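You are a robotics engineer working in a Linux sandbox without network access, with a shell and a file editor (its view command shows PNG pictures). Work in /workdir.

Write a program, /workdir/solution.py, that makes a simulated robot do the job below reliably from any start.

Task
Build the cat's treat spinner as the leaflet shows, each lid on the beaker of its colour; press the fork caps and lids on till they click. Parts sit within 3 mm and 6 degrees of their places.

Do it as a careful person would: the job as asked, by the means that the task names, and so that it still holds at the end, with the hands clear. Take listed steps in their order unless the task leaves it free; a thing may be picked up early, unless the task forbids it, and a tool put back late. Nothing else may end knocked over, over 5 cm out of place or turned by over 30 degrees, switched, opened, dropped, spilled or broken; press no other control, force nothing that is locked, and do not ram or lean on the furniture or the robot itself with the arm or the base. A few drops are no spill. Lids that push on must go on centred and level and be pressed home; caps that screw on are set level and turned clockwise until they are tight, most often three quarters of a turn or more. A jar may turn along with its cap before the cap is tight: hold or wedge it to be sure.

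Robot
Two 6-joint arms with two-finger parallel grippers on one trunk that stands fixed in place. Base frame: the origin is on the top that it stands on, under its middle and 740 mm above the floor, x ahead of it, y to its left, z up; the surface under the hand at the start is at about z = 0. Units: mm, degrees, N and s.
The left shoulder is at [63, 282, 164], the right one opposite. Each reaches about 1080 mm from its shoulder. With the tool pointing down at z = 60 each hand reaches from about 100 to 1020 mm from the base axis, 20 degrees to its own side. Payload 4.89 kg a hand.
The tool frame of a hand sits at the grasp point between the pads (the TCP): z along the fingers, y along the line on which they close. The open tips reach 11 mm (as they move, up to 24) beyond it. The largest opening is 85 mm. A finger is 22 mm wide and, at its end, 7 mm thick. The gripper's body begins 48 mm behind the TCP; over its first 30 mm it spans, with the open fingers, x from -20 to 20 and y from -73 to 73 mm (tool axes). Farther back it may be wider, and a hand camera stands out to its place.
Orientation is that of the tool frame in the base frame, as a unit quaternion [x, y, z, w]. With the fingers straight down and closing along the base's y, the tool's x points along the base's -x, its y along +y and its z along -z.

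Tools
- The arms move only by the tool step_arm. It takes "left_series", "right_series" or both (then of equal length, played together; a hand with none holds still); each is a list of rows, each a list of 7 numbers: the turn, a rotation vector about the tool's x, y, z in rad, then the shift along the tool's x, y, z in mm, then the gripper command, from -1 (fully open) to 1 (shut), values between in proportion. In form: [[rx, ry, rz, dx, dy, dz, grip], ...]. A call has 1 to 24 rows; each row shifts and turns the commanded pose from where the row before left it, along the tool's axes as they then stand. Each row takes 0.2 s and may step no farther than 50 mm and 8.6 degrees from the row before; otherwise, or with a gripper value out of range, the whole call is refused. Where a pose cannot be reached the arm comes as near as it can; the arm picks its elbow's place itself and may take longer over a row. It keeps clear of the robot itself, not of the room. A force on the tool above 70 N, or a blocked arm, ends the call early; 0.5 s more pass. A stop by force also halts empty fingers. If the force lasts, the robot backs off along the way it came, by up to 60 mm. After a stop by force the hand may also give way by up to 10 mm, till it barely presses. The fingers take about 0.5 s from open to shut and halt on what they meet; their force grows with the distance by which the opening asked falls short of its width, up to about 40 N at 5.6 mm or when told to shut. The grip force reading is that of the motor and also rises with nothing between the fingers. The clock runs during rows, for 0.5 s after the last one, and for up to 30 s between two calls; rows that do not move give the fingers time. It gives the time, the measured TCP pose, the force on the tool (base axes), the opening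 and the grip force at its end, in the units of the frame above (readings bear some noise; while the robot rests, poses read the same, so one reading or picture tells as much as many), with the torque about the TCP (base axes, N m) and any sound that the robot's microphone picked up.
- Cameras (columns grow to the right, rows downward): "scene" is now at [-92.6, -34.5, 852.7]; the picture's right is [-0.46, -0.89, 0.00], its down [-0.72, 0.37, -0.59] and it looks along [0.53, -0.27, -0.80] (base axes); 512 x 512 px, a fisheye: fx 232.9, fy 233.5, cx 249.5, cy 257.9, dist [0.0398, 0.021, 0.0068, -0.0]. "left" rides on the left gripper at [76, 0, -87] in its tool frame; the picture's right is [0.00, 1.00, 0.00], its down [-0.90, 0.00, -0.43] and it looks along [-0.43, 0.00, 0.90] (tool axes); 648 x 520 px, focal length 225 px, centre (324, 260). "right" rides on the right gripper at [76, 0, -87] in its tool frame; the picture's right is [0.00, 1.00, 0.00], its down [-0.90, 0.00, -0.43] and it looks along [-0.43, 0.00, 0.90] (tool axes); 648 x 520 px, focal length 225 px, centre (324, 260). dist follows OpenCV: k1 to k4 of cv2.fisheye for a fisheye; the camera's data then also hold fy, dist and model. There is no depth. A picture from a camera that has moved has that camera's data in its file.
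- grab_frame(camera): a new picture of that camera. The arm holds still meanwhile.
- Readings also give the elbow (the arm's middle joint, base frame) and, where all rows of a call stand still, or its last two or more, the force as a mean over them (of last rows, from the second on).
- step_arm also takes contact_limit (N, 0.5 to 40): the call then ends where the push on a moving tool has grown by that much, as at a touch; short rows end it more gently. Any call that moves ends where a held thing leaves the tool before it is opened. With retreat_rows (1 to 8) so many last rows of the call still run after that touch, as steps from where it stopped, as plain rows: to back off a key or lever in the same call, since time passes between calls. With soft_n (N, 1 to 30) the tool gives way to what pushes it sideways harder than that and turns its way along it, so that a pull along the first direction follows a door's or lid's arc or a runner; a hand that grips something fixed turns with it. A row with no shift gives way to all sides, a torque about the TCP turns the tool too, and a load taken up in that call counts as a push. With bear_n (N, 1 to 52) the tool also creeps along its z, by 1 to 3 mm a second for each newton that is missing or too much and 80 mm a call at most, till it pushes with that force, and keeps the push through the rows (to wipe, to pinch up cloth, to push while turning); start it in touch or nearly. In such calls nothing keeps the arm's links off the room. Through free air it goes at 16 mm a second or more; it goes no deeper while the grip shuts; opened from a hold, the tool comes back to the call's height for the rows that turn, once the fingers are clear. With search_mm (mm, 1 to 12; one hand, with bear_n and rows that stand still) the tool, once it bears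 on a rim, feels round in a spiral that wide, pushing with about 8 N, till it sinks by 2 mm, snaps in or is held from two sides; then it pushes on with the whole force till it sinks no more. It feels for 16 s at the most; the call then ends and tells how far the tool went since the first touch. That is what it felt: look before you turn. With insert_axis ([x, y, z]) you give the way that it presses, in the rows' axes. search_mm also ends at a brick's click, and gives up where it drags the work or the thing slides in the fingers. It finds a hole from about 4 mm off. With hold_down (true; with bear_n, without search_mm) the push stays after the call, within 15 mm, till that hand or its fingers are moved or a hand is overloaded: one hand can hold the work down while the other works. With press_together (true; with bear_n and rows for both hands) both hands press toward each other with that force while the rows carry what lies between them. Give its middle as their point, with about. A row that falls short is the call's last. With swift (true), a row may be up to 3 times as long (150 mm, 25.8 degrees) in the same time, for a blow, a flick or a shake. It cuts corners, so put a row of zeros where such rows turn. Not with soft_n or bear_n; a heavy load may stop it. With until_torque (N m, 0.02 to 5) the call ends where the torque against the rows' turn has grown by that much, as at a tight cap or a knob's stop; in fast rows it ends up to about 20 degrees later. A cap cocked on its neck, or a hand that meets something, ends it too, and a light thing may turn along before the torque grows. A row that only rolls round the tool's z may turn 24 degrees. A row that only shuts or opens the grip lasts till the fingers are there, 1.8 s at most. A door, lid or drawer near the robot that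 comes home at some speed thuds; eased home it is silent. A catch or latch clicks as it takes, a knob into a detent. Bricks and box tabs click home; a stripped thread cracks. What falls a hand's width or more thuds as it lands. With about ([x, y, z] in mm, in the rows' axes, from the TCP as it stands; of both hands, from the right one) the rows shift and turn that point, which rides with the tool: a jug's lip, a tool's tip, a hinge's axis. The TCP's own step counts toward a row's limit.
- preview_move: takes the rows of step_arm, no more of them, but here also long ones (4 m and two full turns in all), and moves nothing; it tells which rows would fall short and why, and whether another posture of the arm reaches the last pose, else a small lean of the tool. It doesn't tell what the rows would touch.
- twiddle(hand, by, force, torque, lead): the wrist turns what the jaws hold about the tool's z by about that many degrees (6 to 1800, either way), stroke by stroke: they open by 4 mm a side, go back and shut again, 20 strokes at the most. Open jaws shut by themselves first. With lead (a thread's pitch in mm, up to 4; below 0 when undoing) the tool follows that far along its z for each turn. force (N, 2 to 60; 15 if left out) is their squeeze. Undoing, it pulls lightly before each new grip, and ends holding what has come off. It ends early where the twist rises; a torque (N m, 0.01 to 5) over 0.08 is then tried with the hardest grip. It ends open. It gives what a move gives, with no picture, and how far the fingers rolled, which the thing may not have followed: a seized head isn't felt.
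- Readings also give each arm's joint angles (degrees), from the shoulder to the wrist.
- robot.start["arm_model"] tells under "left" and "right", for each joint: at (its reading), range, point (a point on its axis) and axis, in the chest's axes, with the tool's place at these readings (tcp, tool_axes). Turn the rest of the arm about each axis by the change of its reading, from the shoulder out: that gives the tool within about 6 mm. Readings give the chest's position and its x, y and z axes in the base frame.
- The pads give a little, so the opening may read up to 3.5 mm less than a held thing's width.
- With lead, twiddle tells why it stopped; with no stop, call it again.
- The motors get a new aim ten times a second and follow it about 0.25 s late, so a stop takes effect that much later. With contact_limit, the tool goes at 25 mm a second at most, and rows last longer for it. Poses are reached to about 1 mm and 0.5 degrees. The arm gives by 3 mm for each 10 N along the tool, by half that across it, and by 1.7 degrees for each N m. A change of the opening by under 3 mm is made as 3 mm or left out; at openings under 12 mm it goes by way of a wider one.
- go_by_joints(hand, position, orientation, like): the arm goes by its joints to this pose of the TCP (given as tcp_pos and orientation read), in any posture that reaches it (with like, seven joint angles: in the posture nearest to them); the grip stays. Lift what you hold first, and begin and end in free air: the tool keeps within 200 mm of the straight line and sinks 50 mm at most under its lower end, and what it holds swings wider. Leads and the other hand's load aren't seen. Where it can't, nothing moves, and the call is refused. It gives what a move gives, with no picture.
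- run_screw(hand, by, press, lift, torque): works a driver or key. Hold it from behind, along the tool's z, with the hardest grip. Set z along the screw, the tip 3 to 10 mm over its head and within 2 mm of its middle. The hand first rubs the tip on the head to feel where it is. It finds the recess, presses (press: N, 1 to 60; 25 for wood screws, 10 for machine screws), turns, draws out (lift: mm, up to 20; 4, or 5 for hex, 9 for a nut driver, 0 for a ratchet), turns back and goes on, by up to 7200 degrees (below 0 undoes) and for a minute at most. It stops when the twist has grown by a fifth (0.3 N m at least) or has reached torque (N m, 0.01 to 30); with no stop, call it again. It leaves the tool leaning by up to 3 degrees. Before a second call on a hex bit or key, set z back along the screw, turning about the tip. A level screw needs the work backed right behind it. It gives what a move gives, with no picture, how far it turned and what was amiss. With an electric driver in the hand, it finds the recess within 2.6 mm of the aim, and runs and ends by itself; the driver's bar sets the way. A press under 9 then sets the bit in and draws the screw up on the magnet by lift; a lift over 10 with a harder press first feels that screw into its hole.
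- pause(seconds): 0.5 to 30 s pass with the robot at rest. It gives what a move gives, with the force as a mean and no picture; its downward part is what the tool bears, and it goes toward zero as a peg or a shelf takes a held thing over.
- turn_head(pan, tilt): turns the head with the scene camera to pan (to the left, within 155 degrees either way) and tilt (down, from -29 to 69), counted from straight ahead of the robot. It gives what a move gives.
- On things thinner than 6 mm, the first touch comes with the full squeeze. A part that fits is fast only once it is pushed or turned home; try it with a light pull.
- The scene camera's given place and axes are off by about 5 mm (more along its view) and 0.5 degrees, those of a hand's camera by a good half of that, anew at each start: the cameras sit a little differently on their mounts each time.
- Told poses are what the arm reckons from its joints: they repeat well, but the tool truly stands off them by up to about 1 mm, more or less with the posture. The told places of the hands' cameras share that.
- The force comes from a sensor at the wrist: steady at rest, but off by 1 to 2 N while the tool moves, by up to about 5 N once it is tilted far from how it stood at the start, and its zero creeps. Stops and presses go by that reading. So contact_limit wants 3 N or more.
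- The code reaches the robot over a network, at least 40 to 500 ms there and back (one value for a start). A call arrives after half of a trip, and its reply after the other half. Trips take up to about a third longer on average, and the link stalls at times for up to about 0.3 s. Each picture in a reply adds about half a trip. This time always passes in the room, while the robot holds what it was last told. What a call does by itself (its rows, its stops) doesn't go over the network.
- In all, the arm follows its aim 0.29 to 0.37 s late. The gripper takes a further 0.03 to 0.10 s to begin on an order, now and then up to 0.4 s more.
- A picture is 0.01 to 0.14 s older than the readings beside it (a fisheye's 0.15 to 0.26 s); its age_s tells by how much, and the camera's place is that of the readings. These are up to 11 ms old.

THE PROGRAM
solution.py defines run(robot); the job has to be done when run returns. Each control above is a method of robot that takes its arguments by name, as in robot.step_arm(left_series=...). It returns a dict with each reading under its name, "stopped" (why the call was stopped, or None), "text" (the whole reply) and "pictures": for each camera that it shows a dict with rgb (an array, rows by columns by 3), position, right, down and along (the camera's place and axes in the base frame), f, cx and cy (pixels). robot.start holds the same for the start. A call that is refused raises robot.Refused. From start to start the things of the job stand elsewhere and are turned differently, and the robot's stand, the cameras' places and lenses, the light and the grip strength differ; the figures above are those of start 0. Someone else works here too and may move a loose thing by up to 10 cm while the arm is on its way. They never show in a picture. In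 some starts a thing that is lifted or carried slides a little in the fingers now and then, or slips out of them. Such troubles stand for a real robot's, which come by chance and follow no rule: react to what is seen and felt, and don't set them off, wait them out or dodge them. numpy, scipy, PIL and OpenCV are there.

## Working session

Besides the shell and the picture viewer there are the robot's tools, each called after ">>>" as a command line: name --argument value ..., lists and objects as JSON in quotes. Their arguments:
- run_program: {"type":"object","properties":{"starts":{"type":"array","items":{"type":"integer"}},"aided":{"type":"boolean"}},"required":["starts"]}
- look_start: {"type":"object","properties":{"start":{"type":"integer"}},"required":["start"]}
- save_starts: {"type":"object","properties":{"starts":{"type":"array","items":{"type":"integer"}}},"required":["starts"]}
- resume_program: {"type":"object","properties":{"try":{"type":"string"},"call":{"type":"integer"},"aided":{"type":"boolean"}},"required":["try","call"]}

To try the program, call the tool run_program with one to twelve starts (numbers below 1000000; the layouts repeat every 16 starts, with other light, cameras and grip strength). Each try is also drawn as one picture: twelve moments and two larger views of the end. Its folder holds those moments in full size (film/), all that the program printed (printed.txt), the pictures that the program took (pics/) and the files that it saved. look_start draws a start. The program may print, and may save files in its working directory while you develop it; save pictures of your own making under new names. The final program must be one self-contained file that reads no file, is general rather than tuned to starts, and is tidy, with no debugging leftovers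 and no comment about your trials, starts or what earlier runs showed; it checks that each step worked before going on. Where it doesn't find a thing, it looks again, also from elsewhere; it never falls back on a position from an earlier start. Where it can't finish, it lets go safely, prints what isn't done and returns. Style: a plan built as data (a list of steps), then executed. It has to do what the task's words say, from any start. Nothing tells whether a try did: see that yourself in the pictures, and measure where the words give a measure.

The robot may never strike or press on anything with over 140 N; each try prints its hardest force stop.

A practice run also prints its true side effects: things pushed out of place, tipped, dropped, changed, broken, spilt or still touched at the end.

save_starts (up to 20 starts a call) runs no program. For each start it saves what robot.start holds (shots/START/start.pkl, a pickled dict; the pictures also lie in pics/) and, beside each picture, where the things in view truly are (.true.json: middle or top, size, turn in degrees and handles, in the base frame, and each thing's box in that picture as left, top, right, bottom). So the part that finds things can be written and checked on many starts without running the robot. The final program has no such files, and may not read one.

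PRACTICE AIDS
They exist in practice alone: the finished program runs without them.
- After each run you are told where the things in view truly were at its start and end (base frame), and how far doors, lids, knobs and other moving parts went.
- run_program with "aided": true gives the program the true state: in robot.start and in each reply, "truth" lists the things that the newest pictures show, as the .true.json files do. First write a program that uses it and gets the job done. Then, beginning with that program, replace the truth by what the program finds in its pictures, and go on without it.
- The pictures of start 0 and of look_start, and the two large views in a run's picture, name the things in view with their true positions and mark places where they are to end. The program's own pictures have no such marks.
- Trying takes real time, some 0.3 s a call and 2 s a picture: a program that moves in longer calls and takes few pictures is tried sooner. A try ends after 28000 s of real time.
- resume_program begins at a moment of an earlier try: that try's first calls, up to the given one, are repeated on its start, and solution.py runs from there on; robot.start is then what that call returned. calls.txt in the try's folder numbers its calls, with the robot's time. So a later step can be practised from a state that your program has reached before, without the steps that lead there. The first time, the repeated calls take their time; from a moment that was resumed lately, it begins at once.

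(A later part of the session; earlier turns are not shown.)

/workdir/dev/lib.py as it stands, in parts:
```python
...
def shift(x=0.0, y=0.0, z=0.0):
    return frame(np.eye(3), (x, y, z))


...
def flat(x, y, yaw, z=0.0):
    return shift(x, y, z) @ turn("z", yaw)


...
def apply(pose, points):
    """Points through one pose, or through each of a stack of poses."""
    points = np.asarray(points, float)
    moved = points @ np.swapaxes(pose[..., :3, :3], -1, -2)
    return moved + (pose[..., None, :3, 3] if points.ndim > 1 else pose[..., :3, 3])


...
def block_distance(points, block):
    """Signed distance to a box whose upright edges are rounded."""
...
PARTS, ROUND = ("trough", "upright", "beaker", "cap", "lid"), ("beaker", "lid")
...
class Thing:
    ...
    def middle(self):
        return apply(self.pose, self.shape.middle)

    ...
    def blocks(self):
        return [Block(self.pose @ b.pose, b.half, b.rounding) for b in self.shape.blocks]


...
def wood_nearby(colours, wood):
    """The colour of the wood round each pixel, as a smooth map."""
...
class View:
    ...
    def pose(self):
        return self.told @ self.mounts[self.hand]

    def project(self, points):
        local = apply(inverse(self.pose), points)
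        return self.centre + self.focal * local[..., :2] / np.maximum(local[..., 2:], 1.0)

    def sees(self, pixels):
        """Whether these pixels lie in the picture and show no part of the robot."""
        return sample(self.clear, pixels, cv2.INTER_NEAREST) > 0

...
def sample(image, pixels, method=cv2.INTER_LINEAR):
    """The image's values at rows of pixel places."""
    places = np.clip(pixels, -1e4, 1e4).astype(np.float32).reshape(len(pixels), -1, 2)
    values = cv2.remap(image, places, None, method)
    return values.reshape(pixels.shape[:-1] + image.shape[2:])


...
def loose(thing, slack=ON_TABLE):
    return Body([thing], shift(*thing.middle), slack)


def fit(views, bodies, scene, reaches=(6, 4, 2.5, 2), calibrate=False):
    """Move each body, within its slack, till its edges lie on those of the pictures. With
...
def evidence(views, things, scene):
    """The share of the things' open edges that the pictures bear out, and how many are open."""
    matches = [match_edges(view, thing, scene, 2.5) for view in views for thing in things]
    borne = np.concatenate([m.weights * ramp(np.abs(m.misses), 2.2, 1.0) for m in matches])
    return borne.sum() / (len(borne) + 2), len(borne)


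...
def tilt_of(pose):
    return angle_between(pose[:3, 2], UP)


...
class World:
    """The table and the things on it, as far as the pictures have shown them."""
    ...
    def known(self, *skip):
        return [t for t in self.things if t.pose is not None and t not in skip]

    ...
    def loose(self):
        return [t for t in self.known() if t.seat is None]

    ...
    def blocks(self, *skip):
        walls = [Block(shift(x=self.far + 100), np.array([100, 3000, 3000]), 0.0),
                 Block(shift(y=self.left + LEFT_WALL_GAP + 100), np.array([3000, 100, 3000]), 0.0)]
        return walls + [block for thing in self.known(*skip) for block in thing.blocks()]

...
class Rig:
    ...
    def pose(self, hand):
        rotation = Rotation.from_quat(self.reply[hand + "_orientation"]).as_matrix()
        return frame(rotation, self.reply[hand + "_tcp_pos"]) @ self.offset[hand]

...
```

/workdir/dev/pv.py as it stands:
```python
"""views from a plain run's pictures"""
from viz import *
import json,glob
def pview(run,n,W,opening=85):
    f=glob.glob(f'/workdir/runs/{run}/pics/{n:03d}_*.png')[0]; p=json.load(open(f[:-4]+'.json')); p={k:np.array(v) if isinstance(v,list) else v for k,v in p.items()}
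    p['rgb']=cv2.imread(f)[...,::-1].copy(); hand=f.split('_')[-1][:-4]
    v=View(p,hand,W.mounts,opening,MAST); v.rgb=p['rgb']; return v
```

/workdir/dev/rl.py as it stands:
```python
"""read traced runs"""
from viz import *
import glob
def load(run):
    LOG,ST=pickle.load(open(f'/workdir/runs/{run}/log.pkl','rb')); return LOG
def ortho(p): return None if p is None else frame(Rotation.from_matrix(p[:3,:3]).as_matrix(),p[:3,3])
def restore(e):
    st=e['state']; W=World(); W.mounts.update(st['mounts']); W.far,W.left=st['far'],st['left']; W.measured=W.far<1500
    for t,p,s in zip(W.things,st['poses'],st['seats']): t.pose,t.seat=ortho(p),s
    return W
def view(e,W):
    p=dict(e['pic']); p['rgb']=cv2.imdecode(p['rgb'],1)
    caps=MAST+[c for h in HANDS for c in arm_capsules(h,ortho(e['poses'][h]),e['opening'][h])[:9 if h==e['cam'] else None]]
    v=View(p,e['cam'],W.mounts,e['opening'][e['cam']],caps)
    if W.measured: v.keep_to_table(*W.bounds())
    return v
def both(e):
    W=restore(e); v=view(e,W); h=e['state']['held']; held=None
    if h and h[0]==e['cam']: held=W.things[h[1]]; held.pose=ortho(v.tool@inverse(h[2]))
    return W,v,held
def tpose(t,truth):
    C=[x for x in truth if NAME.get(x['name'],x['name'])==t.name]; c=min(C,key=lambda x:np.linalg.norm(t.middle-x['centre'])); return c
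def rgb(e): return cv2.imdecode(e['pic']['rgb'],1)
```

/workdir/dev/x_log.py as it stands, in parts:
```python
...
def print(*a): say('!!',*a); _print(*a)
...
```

View /workdir/view/near_a.png

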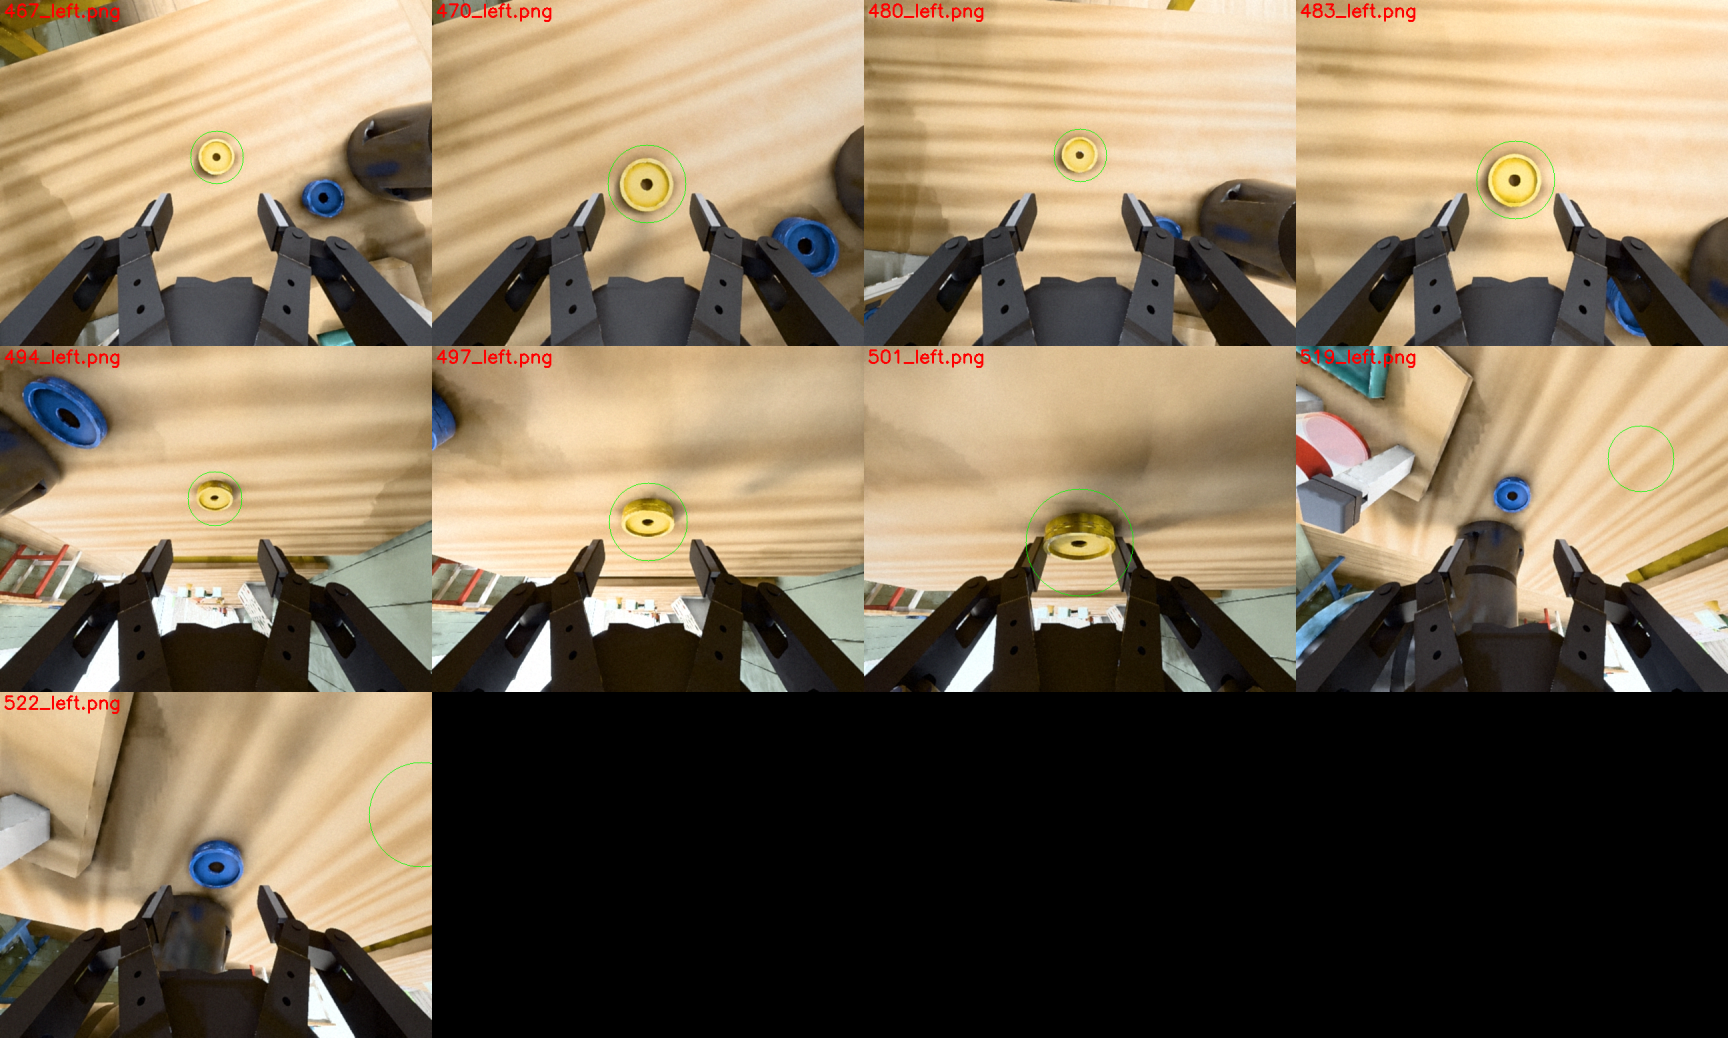

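View /workdir/view/near_b.png

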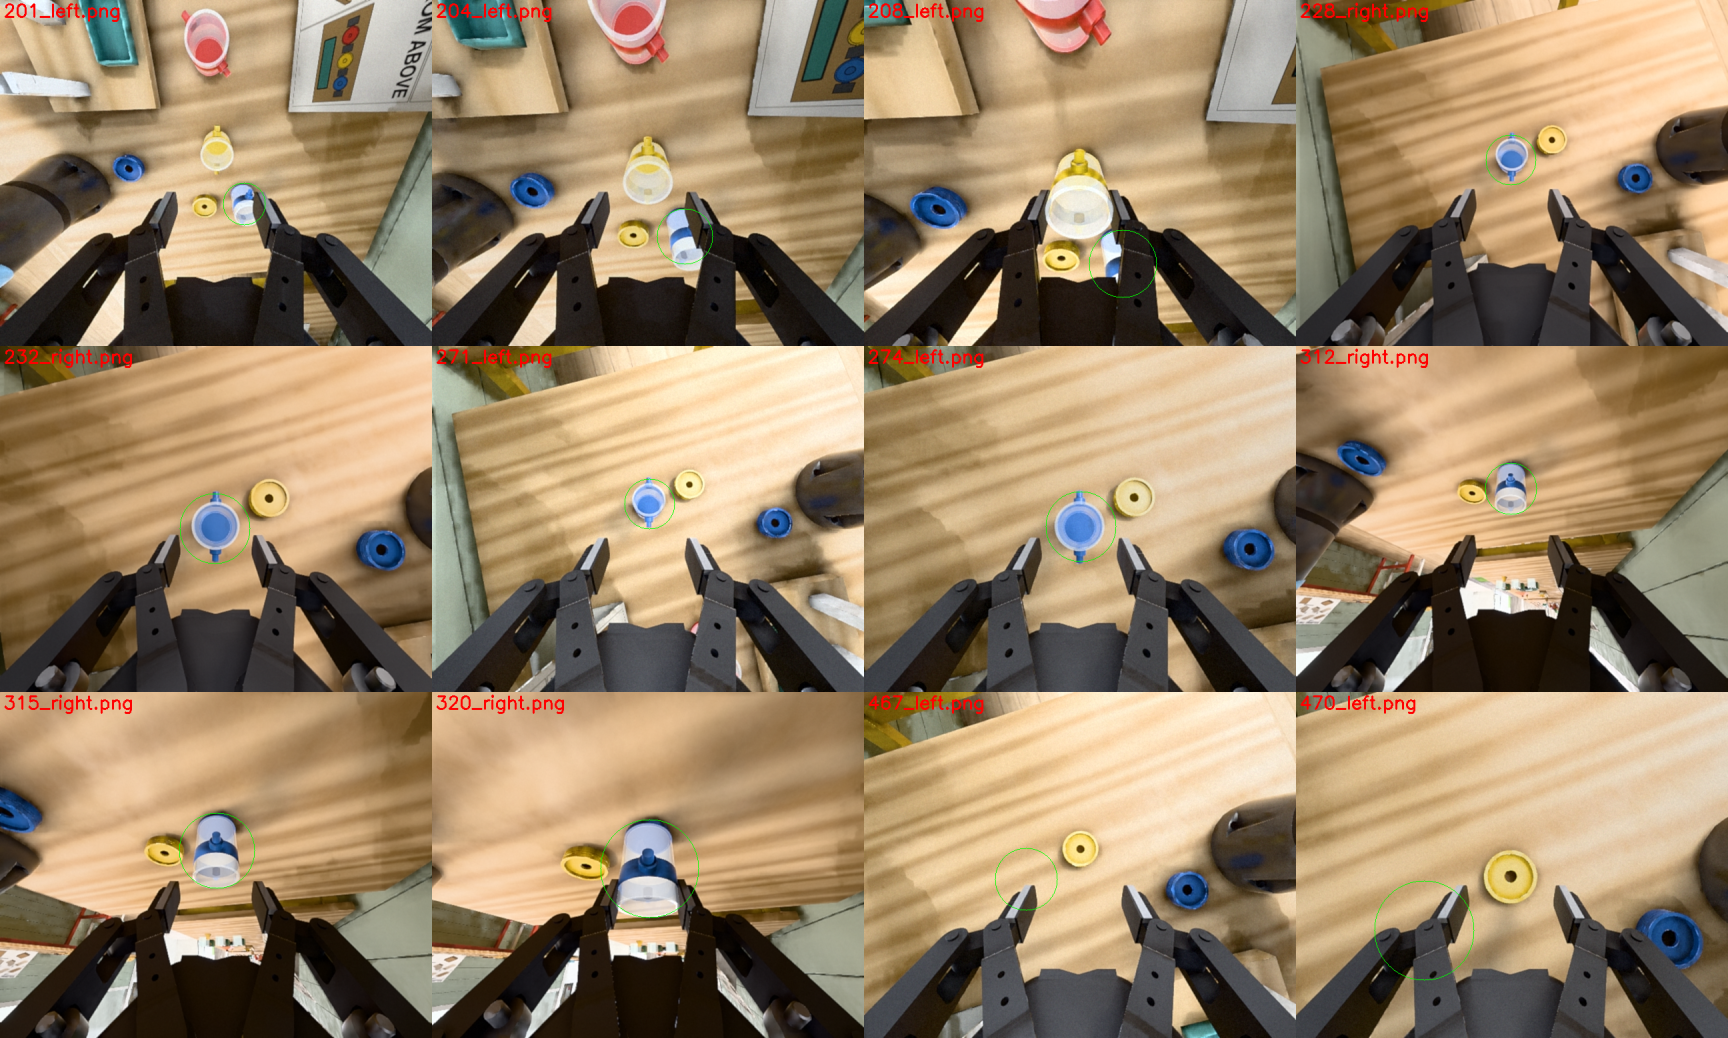

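```bash
cd /workdir/dev && cat > t_pale.py <<'E'
"""collect close views of loose lids and beakers: /tmp/pale.pkl"""
from rl import *
from pv import pview
import json
D=[]
runs=[d.split('/')[-1] for d in sorted(glob.glob('/workdir/runs/03[01479]_start*')) if glob.glob(d+'/log.pkl')]
for run in runs:
    LOG=load(run)
    for i,e in enumerate(LOG[:-1]):
        if e['name']!='take' or e['state']['held']: continue
        W=restore(LOG[i+1]); eye=np.array(e['pic']['position'])
        idx=[k for k,t in enumerate(W.things) if t.kind in ROUND and t.pose is not None and t.seat is None and np.linalg.norm(t.middle-eye)<330 and tilt_of(t.pose)<1 and t.pose[2,3]<2]
        if idx: D.append((run,i,dict(e,state=LOG[i+1]['state'],truth=None),idx))
print(len(runs),len(D)); pickle.dump(D,open('/tmp/pale.pkl','wb'))
E
timeout 500 python3 t_pale.py; ls -la /tmp/pale.pkl
cat > t_pale2.py <<'E'
from rl import *
D=pickle.load(open('/tmp/pale.pkl','rb')); out={}; rng=np.random.default_rng(0); part=int(sys.argv[2])
for run,i,e,idx in D[part::2]:
    W=restore(e); v=view(e,W)
    for k in idx:
        t=W.things[k]
        if not v.sees(v.project(t.middle[None]))[0]: continue
        p=t.pose; t.pose=shift(1.5,-1.5)@p; fit([v],[loose(t)],W.known(),(9,5,3,2)); m,c=evidence([v],[t],W.known()); err=np.linalg.norm((t.pose-p)[:2,3])
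        neg=np.nan; rng=np.random.default_rng(i*20+k)
        for _ in range(8):
            a=rng.random()*6.3; t.pose=shift(70*np.cos(a),70*np.sin(a))@p
            if min(block_distance(t.middle,b) for b in W.blocks(t))>45 and v.sees(v.project(t.middle[None]))[0]:
                v2=v; fit([v],[loose(t)],W.known(),(9,5,3,2)); n=evidence([v],[t],W.known()); neg=n[0] if n[1]>12 else np.nan; break
        t.pose=p
        if c>12: out[run,i,t.name]=(m,c,err,neg)
pickle.dump(out,open(f'/tmp/pale_{sys.argv[1]}_{part}.pkl','wb'))
E
cat > t_pale3.py <<'E'
import pickle,sys,numpy as np
for tag in sys.argv[1:]:
    o={}; [o.update(pickle.load(open(f'/tmp/pale_{tag}_{p}.pkl','rb'))) for p in (0,1)]
    for n in sorted({k[2] for k in o}):
        a=np.array([v for k,v in o.items() if k[2]==n]); ng=a[:,3][np.isfinite(a[:,3])]
        print(tag,'%-14s'%n,len(a),'ev pct1/5/50',np.percentile(a[:,0],[1,5,50]).round(2),'<.45:',(a[:,0]<.45).sum(),'<.6:',(a[:,0]<.6).sum(),'err 50/95/99',np.percentile(a[:,2],[50,95,99]).round(1),'neg 95/max',np.percentile(ng,[95,100]).round(2),'>.3:',(ng>.3).sum())
E
export OMP_NUM_THREADS=1; (timeout 450 python3 t_pale2.py old 0 & timeout 450 python3 t_pale2.py old 1; wait); python3 t_pale3.py old
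```

```text
40 634
-rw-r--r-- 1 agent agent 294190544 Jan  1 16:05 /tmp/pale.pkl
old blue beaker    171 ev pct1/5/50 [0.62 0.66 0.8 ] <.45: 0 <.6: 1 err 50/95/99 [0.  2.1 3.2] neg 95/max [0.15 0.18] >.3: 0
old blue lid       245 ev pct1/5/50 [0.52 0.69 0.9 ] <.45: 1 <.6: 6 err 50/95/99 [0.5 2.5 3.4] neg 95/max [0.   0.15] >.3: 0
old red beaker     122 ev pct1/5/50 [0.66 0.73 0.83] <.45: 0 <.6: 0 err 50/95/99 [0.  1.3 2.5] neg 95/max [0.15 0.23] >.3: 0
old red lid        152 ev pct1/5/50 [0.69 0.77 0.93] <.45: 0 <.6: 1 err 50/95/99 [0.2 1.6 2.4] neg 95/max [0. 0.] >.3: 0
old yellow beaker  135 ev pct1/5/50 [0.66 0.68 0.78] <.45: 0 <.6: 0 err 50/95/99 [0.  1.2 1.6] neg 95/max [0.17 0.26] >.3: 0
old yellow lid     242 ev pct1/5/50 [0.38 0.52 0.91] <.45: 6 <.6: 18 err 50/95/99 [0.4 3.5 4.7] neg 95/max [0.08 0.28] >.3: 0
```

```bash
cd /workdir/dev && cat > t_hard.py <<'E'
from rl import *
from pv import pview
import os
if not os.path.exists('/tmp/hard.pkl'):
    D=pickle.load(open('/tmp/pale.pkl','rb')); o={}; [o.update(pickle.load(open(f'/tmp/pale_old_{p}.pkl','rb'))) for p in (0,1)]
    keys=sorted((k for k in o if 'lid' in k[2] and o[k][0]<.62),key=lambda k:o[k][0])[:22]
    pickle.dump([(next(e for r,i,e,_ in D if (r,i)==k[:2]),k) for k in keys],open('/tmp/hard.pkl','wb'))
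cases=[]
for e,k in pickle.load(open('/tmp/hard.pkl','rb')):
    W=restore(e); v=view(e,W); v.rgb=rgb(e); cases.append((v,W,next(t for t in W.things if t.name==k[2]),k))
for run,n,name,p in [('042_start178',n,'red lid',(87.5,-200.5)) for n in (410,414,417,421,467)]+[('042_start183',n,'yellow lid',(340,-512)) for n in (470,483,274)]:
    W=World(); t=next(t for t in W.things if t.name==name); t.pose=flat(*p,0); cases.append((pview(run,n,W),W,t,(run,n,name)))
out=[]
for v,W,t,k in cases:
    p=t.pose; fit([v],[loose(t)],W.known(),(9,5,3,2)); m=evidence([v],[t],W.known())
    u=v.project(t.middle[None])[0]; r=int(225*55/np.linalg.norm(t.middle-v.pose[:3,3]))
    g=lambda im:cv2.resize(cv2.getRectSubPix(im,(2*r,2*r),(float(u[0]),float(u[1]))),(160,160),interpolation=cv2.INTER_NEAREST)
    c=g(np.ascontiguousarray(v.rgb[...,::-1])); q=np.dstack([g(np.clip(v.paints[t.colour],0,255).astype(np.uint8))]*3)
    cv2.putText(q,'%.2f/%d %.1f'%(*m,np.linalg.norm((t.pose-p)[:2,3])),(2,14),0,.5,(0,255,0),1); cv2.putText(c,'%s %d'%(k[0][-3:],k[1]),(2,14),0,.5,(0,0,0),1); out.append(np.vstack([c,q]))
cv2.imwrite('/workdir/view/hard.png',np.vstack([np.hstack(out[i:i+10]) for i in range(0,30,10)]))
E
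timeout 300 python3 t_hard.py
```

```text
(no output)
```

View /workdir/view/hard.png

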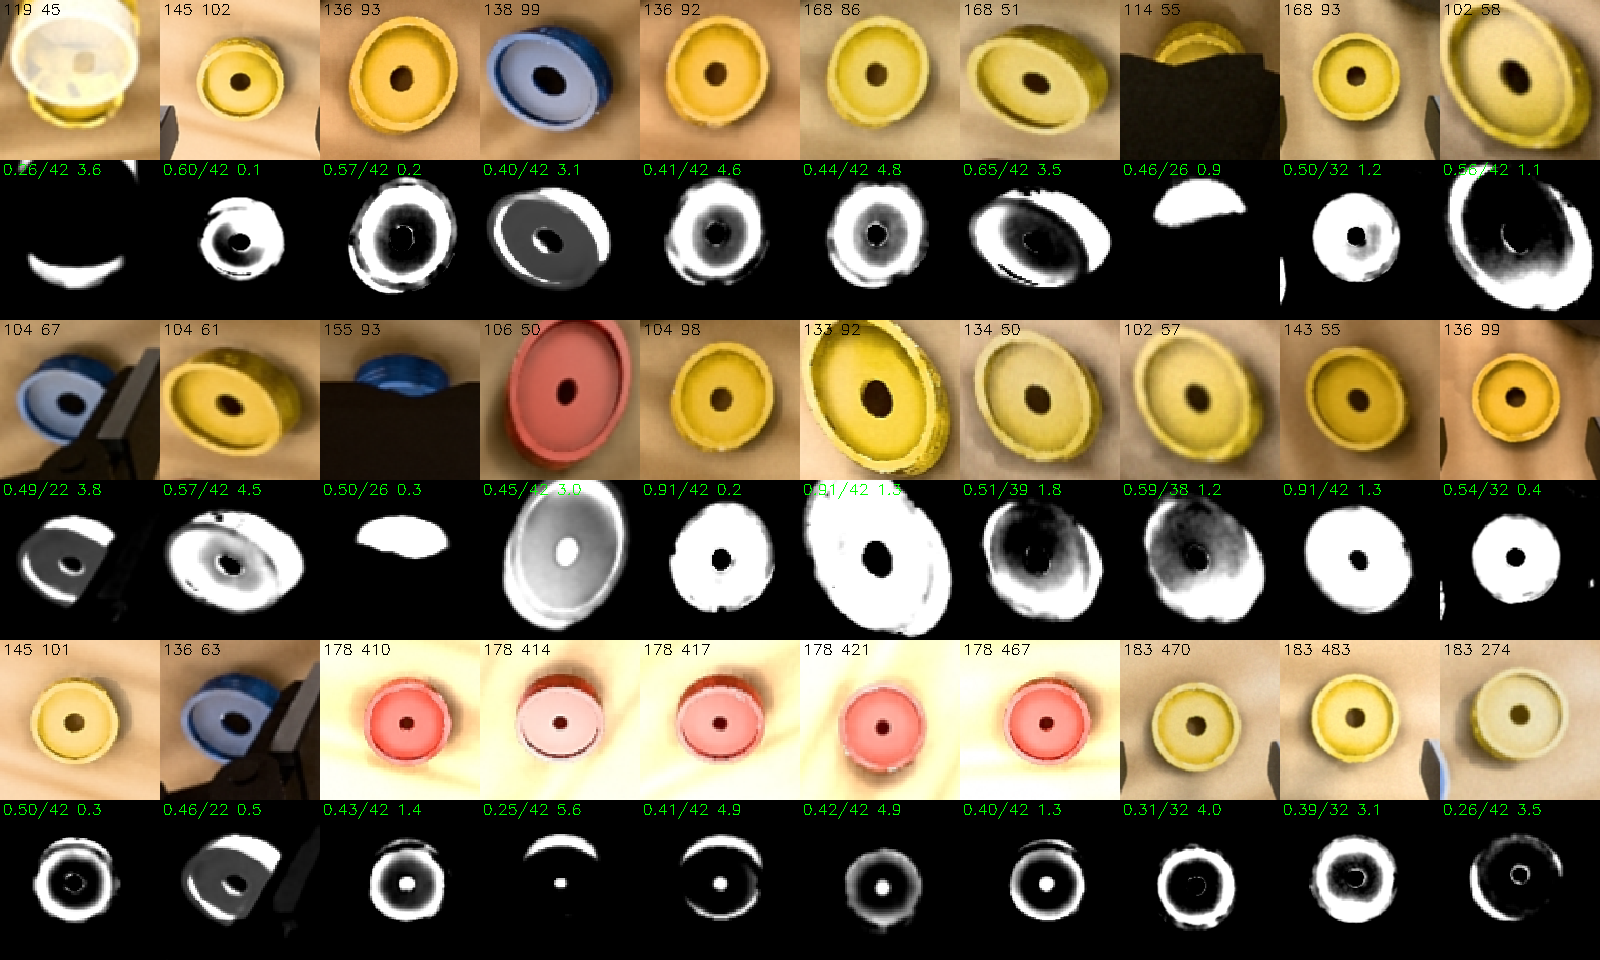

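```bash
cd /workdir/dev && cat > t_hue.py <<'E'
from rl import *
from pv import pview
import lib
def rel(rgb,clear):
    logs = np.log(cv2.GaussianBlur(rgb.astype(np.float32), (0, 0), 0.7) + 8)
    colours = np.dstack([logs[..., 0] - logs[..., 1], logs[..., 2] - logs[..., 1], logs.mean(2)])
    warm, cool, level = colours.transpose(2, 0, 1)
    wood = clear & (warm > 0.08) & (warm < 0.5) & (cool < -0.1) & (cool > -1.1) & (level > 3.6)
    warm, cool, level = (colours - np.median(colours[wood], axis=0)).transpose(2, 0, 1)
    wood = wood & (np.abs(cool - 0.3 * level + 0.17) < 0.29) & (np.abs(warm - 0.06) < 0.13)
    ground = wood_nearby(colours, wood)
    return colours-ground,ground
cases=[]
for e,k in pickle.load(open('/tmp/hard.pkl','rb')):
    W=restore(e); v=view(e,W); v.rgb=rgb(e); cases.append((v,W,next(t for t in W.things if t.name==k[2]),k))
for run,n,name,p in [('042_start178',n,'red lid',(87.5,-200.5)) for n in (410,414,417,421,467)]+[('042_start183',n,'yellow lid',(340,-512)) for n in (470,483,274)]:
    W=World(); t=next(t for t in W.things if t.name==name); t.pose=flat(*p,0); cases.append((pview(run,n,W),W,t,(run,n,name)))
out=[]
for j in (1,2,5,6,9,16,20,22,23,27,28,29):
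    v,W,t,k=cases[j]; c,g=rel(v.rgb[:424],v.clear>0); s=0.85*c[...,0]+0.5*c[...,1]
    im=np.dstack([np.clip(128-s*900,0,255),128+0*s,np.clip(128+s*900,0,255)]).astype(np.uint8); im[v.clear==0]=0
    out.append(cv2.resize(np.vstack([v.rgb[:424,:,::-1],im]),None,fx=.45,fy=.45,interpolation=cv2.INTER_AREA))
    a=np.arange(0,6.28,.1); ring=lambda r,z:sample(c.astype(np.float32),v.project(apply(t.pose,np.c_[r*np.cos(a),r*np.sin(a),z+0*a])))
    print(k,'rim',np.median(ring(27,16),0).round(2),'floor',np.median(ring(16,11),0).round(2),'wood',np.median(ring(48,0),0).round(2),'ground',sample(g.astype(np.float32),v.project(t.middle[None]))[0].round(2))
cv2.imwrite('/workdir/view/hue.png',np.vstack([np.hstack(out[i:i+6]) for i in (0,6)]))
E
timeout 300 python3 t_hue.py
```

```text
('037_start145', 102, 'yellow lid') rim [-0.06 -0.09  0.08] floor [-0.03 -0.15  0.04] wood [0.   0.03 0.02] ground [ 0.17 -0.45  5.23]
('034_start136', 93, 'yellow lid') rim [-0.05 -0.25  0.16] floor [-0.02 -0.24  0.11] wood [ 0.01  0.02 -0.01] ground [ 0.25 -0.64  5.07]
('039_start168', 86, 'yellow lid') rim [-0.03 -0.2   0.04] floor [-0.02 -0.36  0.06] wood [ 0.01  0.02 -0.  ] ground [ 0.16 -0.46  5.07]
('039_start168', 51, 'yellow lid') rim [-0.01 -0.28 -0.12] floor [-0.03 -0.16  0.16] wood [-0.    0.03  0.03] ground [ 0.15 -0.41  5.06]
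('030_start102', 58, 'yellow lid') rim [-0.04 -0.14  0.17] floor [-0.02 -0.13  0.17] wood [-0.    0.04  0.06] ground [ 0.15 -0.44  5.09]
('034_start134', 50, 'yellow lid') rim [-0.03 -0.18  0.07] floor [-0.02 -0.21  0.08] wood [-0.    0.05  0.05] ground [ 0.15 -0.39  5.09]
('037_start145', 101, 'yellow lid') rim [ 0.02 -0.18 -0.31] floor [-0.04 -0.08  0.08] wood [-0.    0.05  0.04] ground [ 0.18 -0.39  5.24]
('042_start178', 410, 'red lid') rim [ 0.25  0.11 -0.05] floor [ 0.38  0.21 -0.1 ] wood [-0.2   0.1   0.25] ground [ 0.21 -0.32  5.25]
('042_start178', 414, 'red lid') rim [0.02 0.19 0.1 ] floor [-0.04  0.23  0.17] wood [-0.16  0.04  0.18] ground [ 0.19 -0.28  5.28]
('042_start183', 470, 'yellow lid') rim [-0.04 -0.05  0.1 ] floor [-0.02 -0.11  0.08] wood [0.01 0.03 0.02] ground [ 0.13 -0.43  5.16]
('042_start183', 483, 'yellow lid') rim [-0.05 -0.1   0.06] floor [-0.04 -0.12  0.09] wood [0.   0.03 0.02] ground [ 0.13 -0.43  5.22]
('042_start183', 274, 'yellow lid') rim [-0.06  0.01  0.12] floor [-0.06  0.03  0.16] wood [-0.    0.03  0.04] ground [ 0.13 -0.28  5.2 ]
```

View /workdir/view/hue.png

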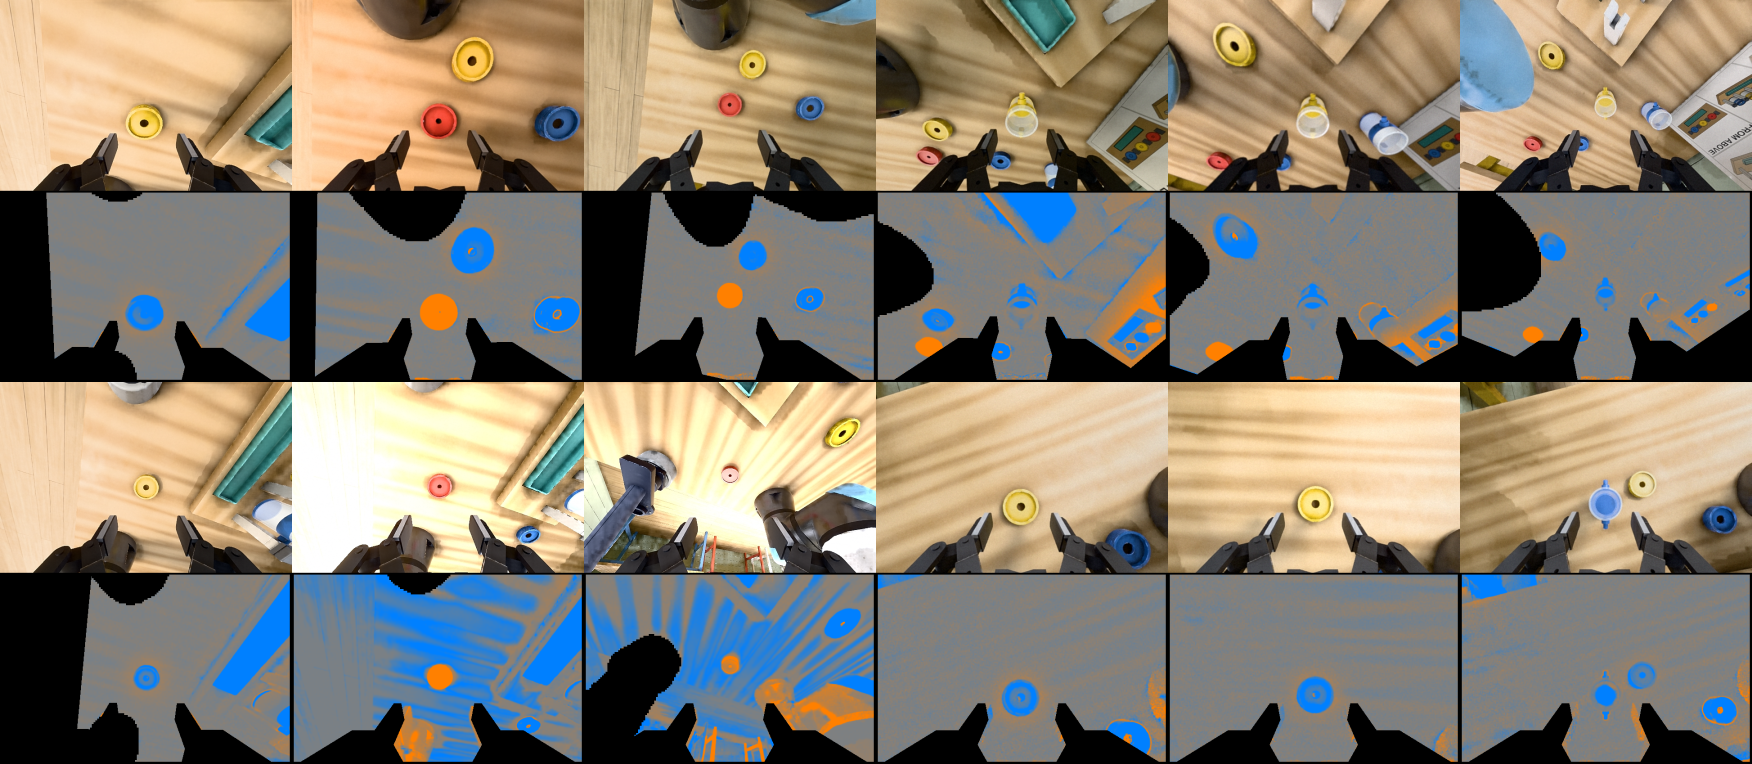

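```bash
cd /workdir && cat dev/src/40_view.py
```

```text
# ---------------------------------------------------------------- pictures

CAMERA_MOUNT = twist(np.array([76.35, 0.0, -86.6, -19.99, -19.99, 88.36]))
GRIPPER_ROW, MASK_STEP = 424, 4
FULL_PAINT, TONE_STEPS = 256, 64  # The maps of a picture are kept as whole numbers, to save memory.


def ramp(values, zero, one, most=1):
    return np.clip((values - zero) / (one - zero), 0, most)


def wood_nearby(colours, wood):
    """The colour of the wood round each pixel, as a smooth map."""
    def spread(image):
        small = cv2.resize(image.astype(np.float32), None, fx=0.125, fy=0.125,
                           interpolation=cv2.INTER_AREA)
        return cv2.resize(cv2.GaussianBlur(small, (0, 0), 3), wood.shape[::-1])

    usual = np.median(colours[wood], axis=0)
    return (spread(colours * wood[..., None]) + 0.05 * usual) / (spread(wood) + 0.05)[..., None]


def paint_maps(rgb, clear):
    """How much each pixel looks like each paint, judged against the wood of the table."""
    logs = np.log(cv2.GaussianBlur(rgb, (0, 0), 0.7) + 8)
    colours = np.dstack([logs[..., 0] - logs[..., 1], logs[..., 2] - logs[..., 1], logs.mean(2)])
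    warm, cool, level = colours.transpose(2, 0, 1)
    wood = clear & (warm > 0.08) & (warm < 0.5) & (cool < -0.1) & (cool > -1.1) & (level > 3.6)
    wood = wood if wood.sum() > 500 else clear
    warm, cool, level = (colours - np.median(colours[wood], axis=0)).transpose(2, 0, 1)
    wood = wood & (np.abs(cool - 0.3 * level + 0.17) < 0.29) & (np.abs(warm - 0.06) < 0.13)
    ground = wood_nearby(colours, wood if wood.any() else clear)
    warm, cool, level = (colours - ground).transpose(2, 0, 1)
    pale, glare = cool - 0.3 * np.maximum(level, -1.2), 1 + 1.5 * ramp(ground[..., 2], 5.0, 5.33)
    sallow = glare * (pale + np.clip(warm, np.minimum(pale, 0), 0))
    maps = dict(red=ramp(warm, 0.25, 0.55), blue=ramp(cool, 0.5, 0.7) * ramp(warm, -0.25, -0.45),
                teal=ramp(warm, -0.28, -0.48) * ramp(cool, 0.7, 0.55),
                yellow=ramp(sallow, -0.25, -0.58, 5) * ramp(warm, 0.12, 0.05))
    coloured = np.minimum(np.maximum.reduce(list(maps.values())), 1)
    maps["blue"] = np.maximum(maps["blue"], 0.5 * ramp(glare * (cool - warm), 0.4, 1.2) * (1 - coloured))
    other = ramp(np.maximum(pale, -1.5 * warm), 0.06, 0.17)
    dark = ramp(cool - 0.5 * level, 0.3, 0.46) * ramp(level, 0.35, 0.15)
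    grey, black = other * (1 - coloured), ramp(level, -0.8, -1.2)
    maps.update(bare=np.maximum(coloured, other), light=grey * (1 - dark), bright=level / 0.45,
                dark=np.maximum(grey * np.maximum(dark, 0.45 * ramp(level, 0.7, 0.4)), 0.4 * black))
    tint = np.dstack([warm + 0.17, 0 * warm, cool - 0.32])
    maps["white"] = (level + tint.min(2) - tint.mean(2)) / 0.3
    around = cv2.morphologyEx(np.ascontiguousarray(level), cv2.MORPH_CLOSE, np.ones((25, 25)))
    maps["hole"] = ramp(around - level, 0.35, 0.9) * ramp(cool, 0.25, 0.12) * (1 - coloured)
    return {name: (FULL_PAINT * values).astype(np.int16) for name, values in maps.items()}


class View:
    """A picture from a hand's camera; mounts holds how far each camera is off its told place."""

    def __init__(self, picture, hand, mounts, opening, capsules):
        axes = np.c_[picture["right"], picture["down"], picture["along"]]
        self.told = frame(Rotation.from_matrix(axes).as_matrix(), picture["position"])
        self.tool = self.told @ inverse(CAMERA_MOUNT)
        self.hand, self.mounts, rgb = hand, mounts, picture["rgb"][:GRIPPER_ROW].astype(np.float32)
        self.focal, self.centre = picture["f"], np.array([picture["cx"], picture["cy"]]) - 0.5
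        self.clear = self._clear_of_robot(*rgb.shape[:2], opening, capsules)
        self.paints = paint_maps(rgb, self.clear > 0)
        self.tones = (TONE_STEPS * cv2.GaussianBlur(rgb, (0, 0), 0.6)).astype(np.int16)

    @property
    def pose(self):
        return self.told @ self.mounts[self.hand]

    def project(self, points):
        local = apply(inverse(self.pose), points)
        return self.centre + self.focal * local[..., :2] / np.maximum(local[..., 2:], 1.0)

    def sees(self, pixels):
        """Whether these pixels lie in the picture and show no part of the robot."""
        return sample(self.clear, pixels, cv2.INTER_NEAREST) > 0

    def paint(self, name, pixels):
        return sample(self.paints[name], pixels) / FULL_PAINT

    def tone(self, pixels):
        return sample(self.tones, pixels) / TONE_STEPS

    def homography(self, plane):
        """What takes the points of a plane to pixels; its columns are two steps and an origin."""
        lens = np.array([[self.focal, 0, self.centre[0]], [0, self.focal, self.centre[1]], [0, 0, 1]])
        return lens @ inverse(self.pose)[:3] @ np.vstack([plane, (0, 0, 1)])

    def _clear_of_robot(self, height, width, opening, capsules):
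        pixels = np.dstack(np.meshgrid(np.arange(0, width, MASK_STEP), np.arange(0, height, MASK_STEP)))
        slopes = (pixels + (MASK_STEP - 1) / 2 - self.centre) / self.focal
        rays = unit(np.dstack([slopes, np.ones(pixels.shape[:2])])).astype(np.float32)
        balls = [(centre, radius + 8) for start, end, radius in capsules for centre in
                 np.linspace(start, end, int(2 * np.linalg.norm(end - start) / radius) + 2)]
        centres = apply(inverse(self.pose), [centre for centre, _ in balls])
        tangents = dot(centres, centres) - np.array([radius for _, radius in balls]) ** 2
        near = tangents > 0
        hidden = (rays @ centres[near].T.astype(np.float32) > np.sqrt(tangents[near])).any(2)
        clear = cv2.resize((~hidden).view(np.uint8), (width, height), interpolation=cv2.INTER_NEAREST)
        half, tip = opening / 2, tip_reach(opening)
        pad = [(x, y, z) for x in (-12, 12) for y in (half - 0.5, half + 8) for z in (tip + 1, tip - 38)]
        links = [(x, y, z) for x, sides, z in ((14, (half - 2, half + 24), tip - 40),
                                               (20, (12, 46 + half / 1.5), -62))
                 for x in (-x, x) for y in sides]
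        for corners, side in itertools.product((pad, links), (-1, 1)):
            self._blank(clear, apply(self.tool, np.multiply(corners, (1, side, 1))))
        clear[-4:] = clear[:4] = clear[:, :4] = clear[:, -4:] = 0
        return clear

    def keep_to_table(self, low, high):
        """Disregard the pixels that look past the table."""
        to_table = inverse(self.homography(np.eye(3) * (1, 1, 0))).astype(np.float32)
        rows, columns = (np.arange(count, dtype=np.float32) for count in self.clear.shape)
        x, y, scale = (a * columns + b * rows[:, None] + c for a, b, c in to_table)
        for values, least, most in zip((x, y), low + 8, high - 8):
            self.clear[(values < least * scale) | (values > most * scale)] = 0

    def _blank(self, mask, corners):
        pixels = np.clip(self.project(corners), -2e4, 2e4).round().astype(np.int32)
        cv2.fillConvexPoly(mask, cv2.convexHull(pixels), 0)

    def clear_of(self, things):
        """The pixels that show neither the robot nor these things."""
        clear = self.clear.copy()
        for thing in things:
            for prism in thing.shape.prisms:
                self._blank(clear, apply(thing.pose, prism.corners))
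        return cv2.erode(clear, np.ones((5, 5)))


def sample(image, pixels, method=cv2.INTER_LINEAR):
    """The image's values at rows of pixel places."""
    places = np.clip(pixels, -1e4, 1e4).astype(np.float32).reshape(len(pixels), -1, 2)
    values = cv2.remap(image, places, None, method)
    return values.reshape(pixels.shape[:-1] + image.shape[2:])
```

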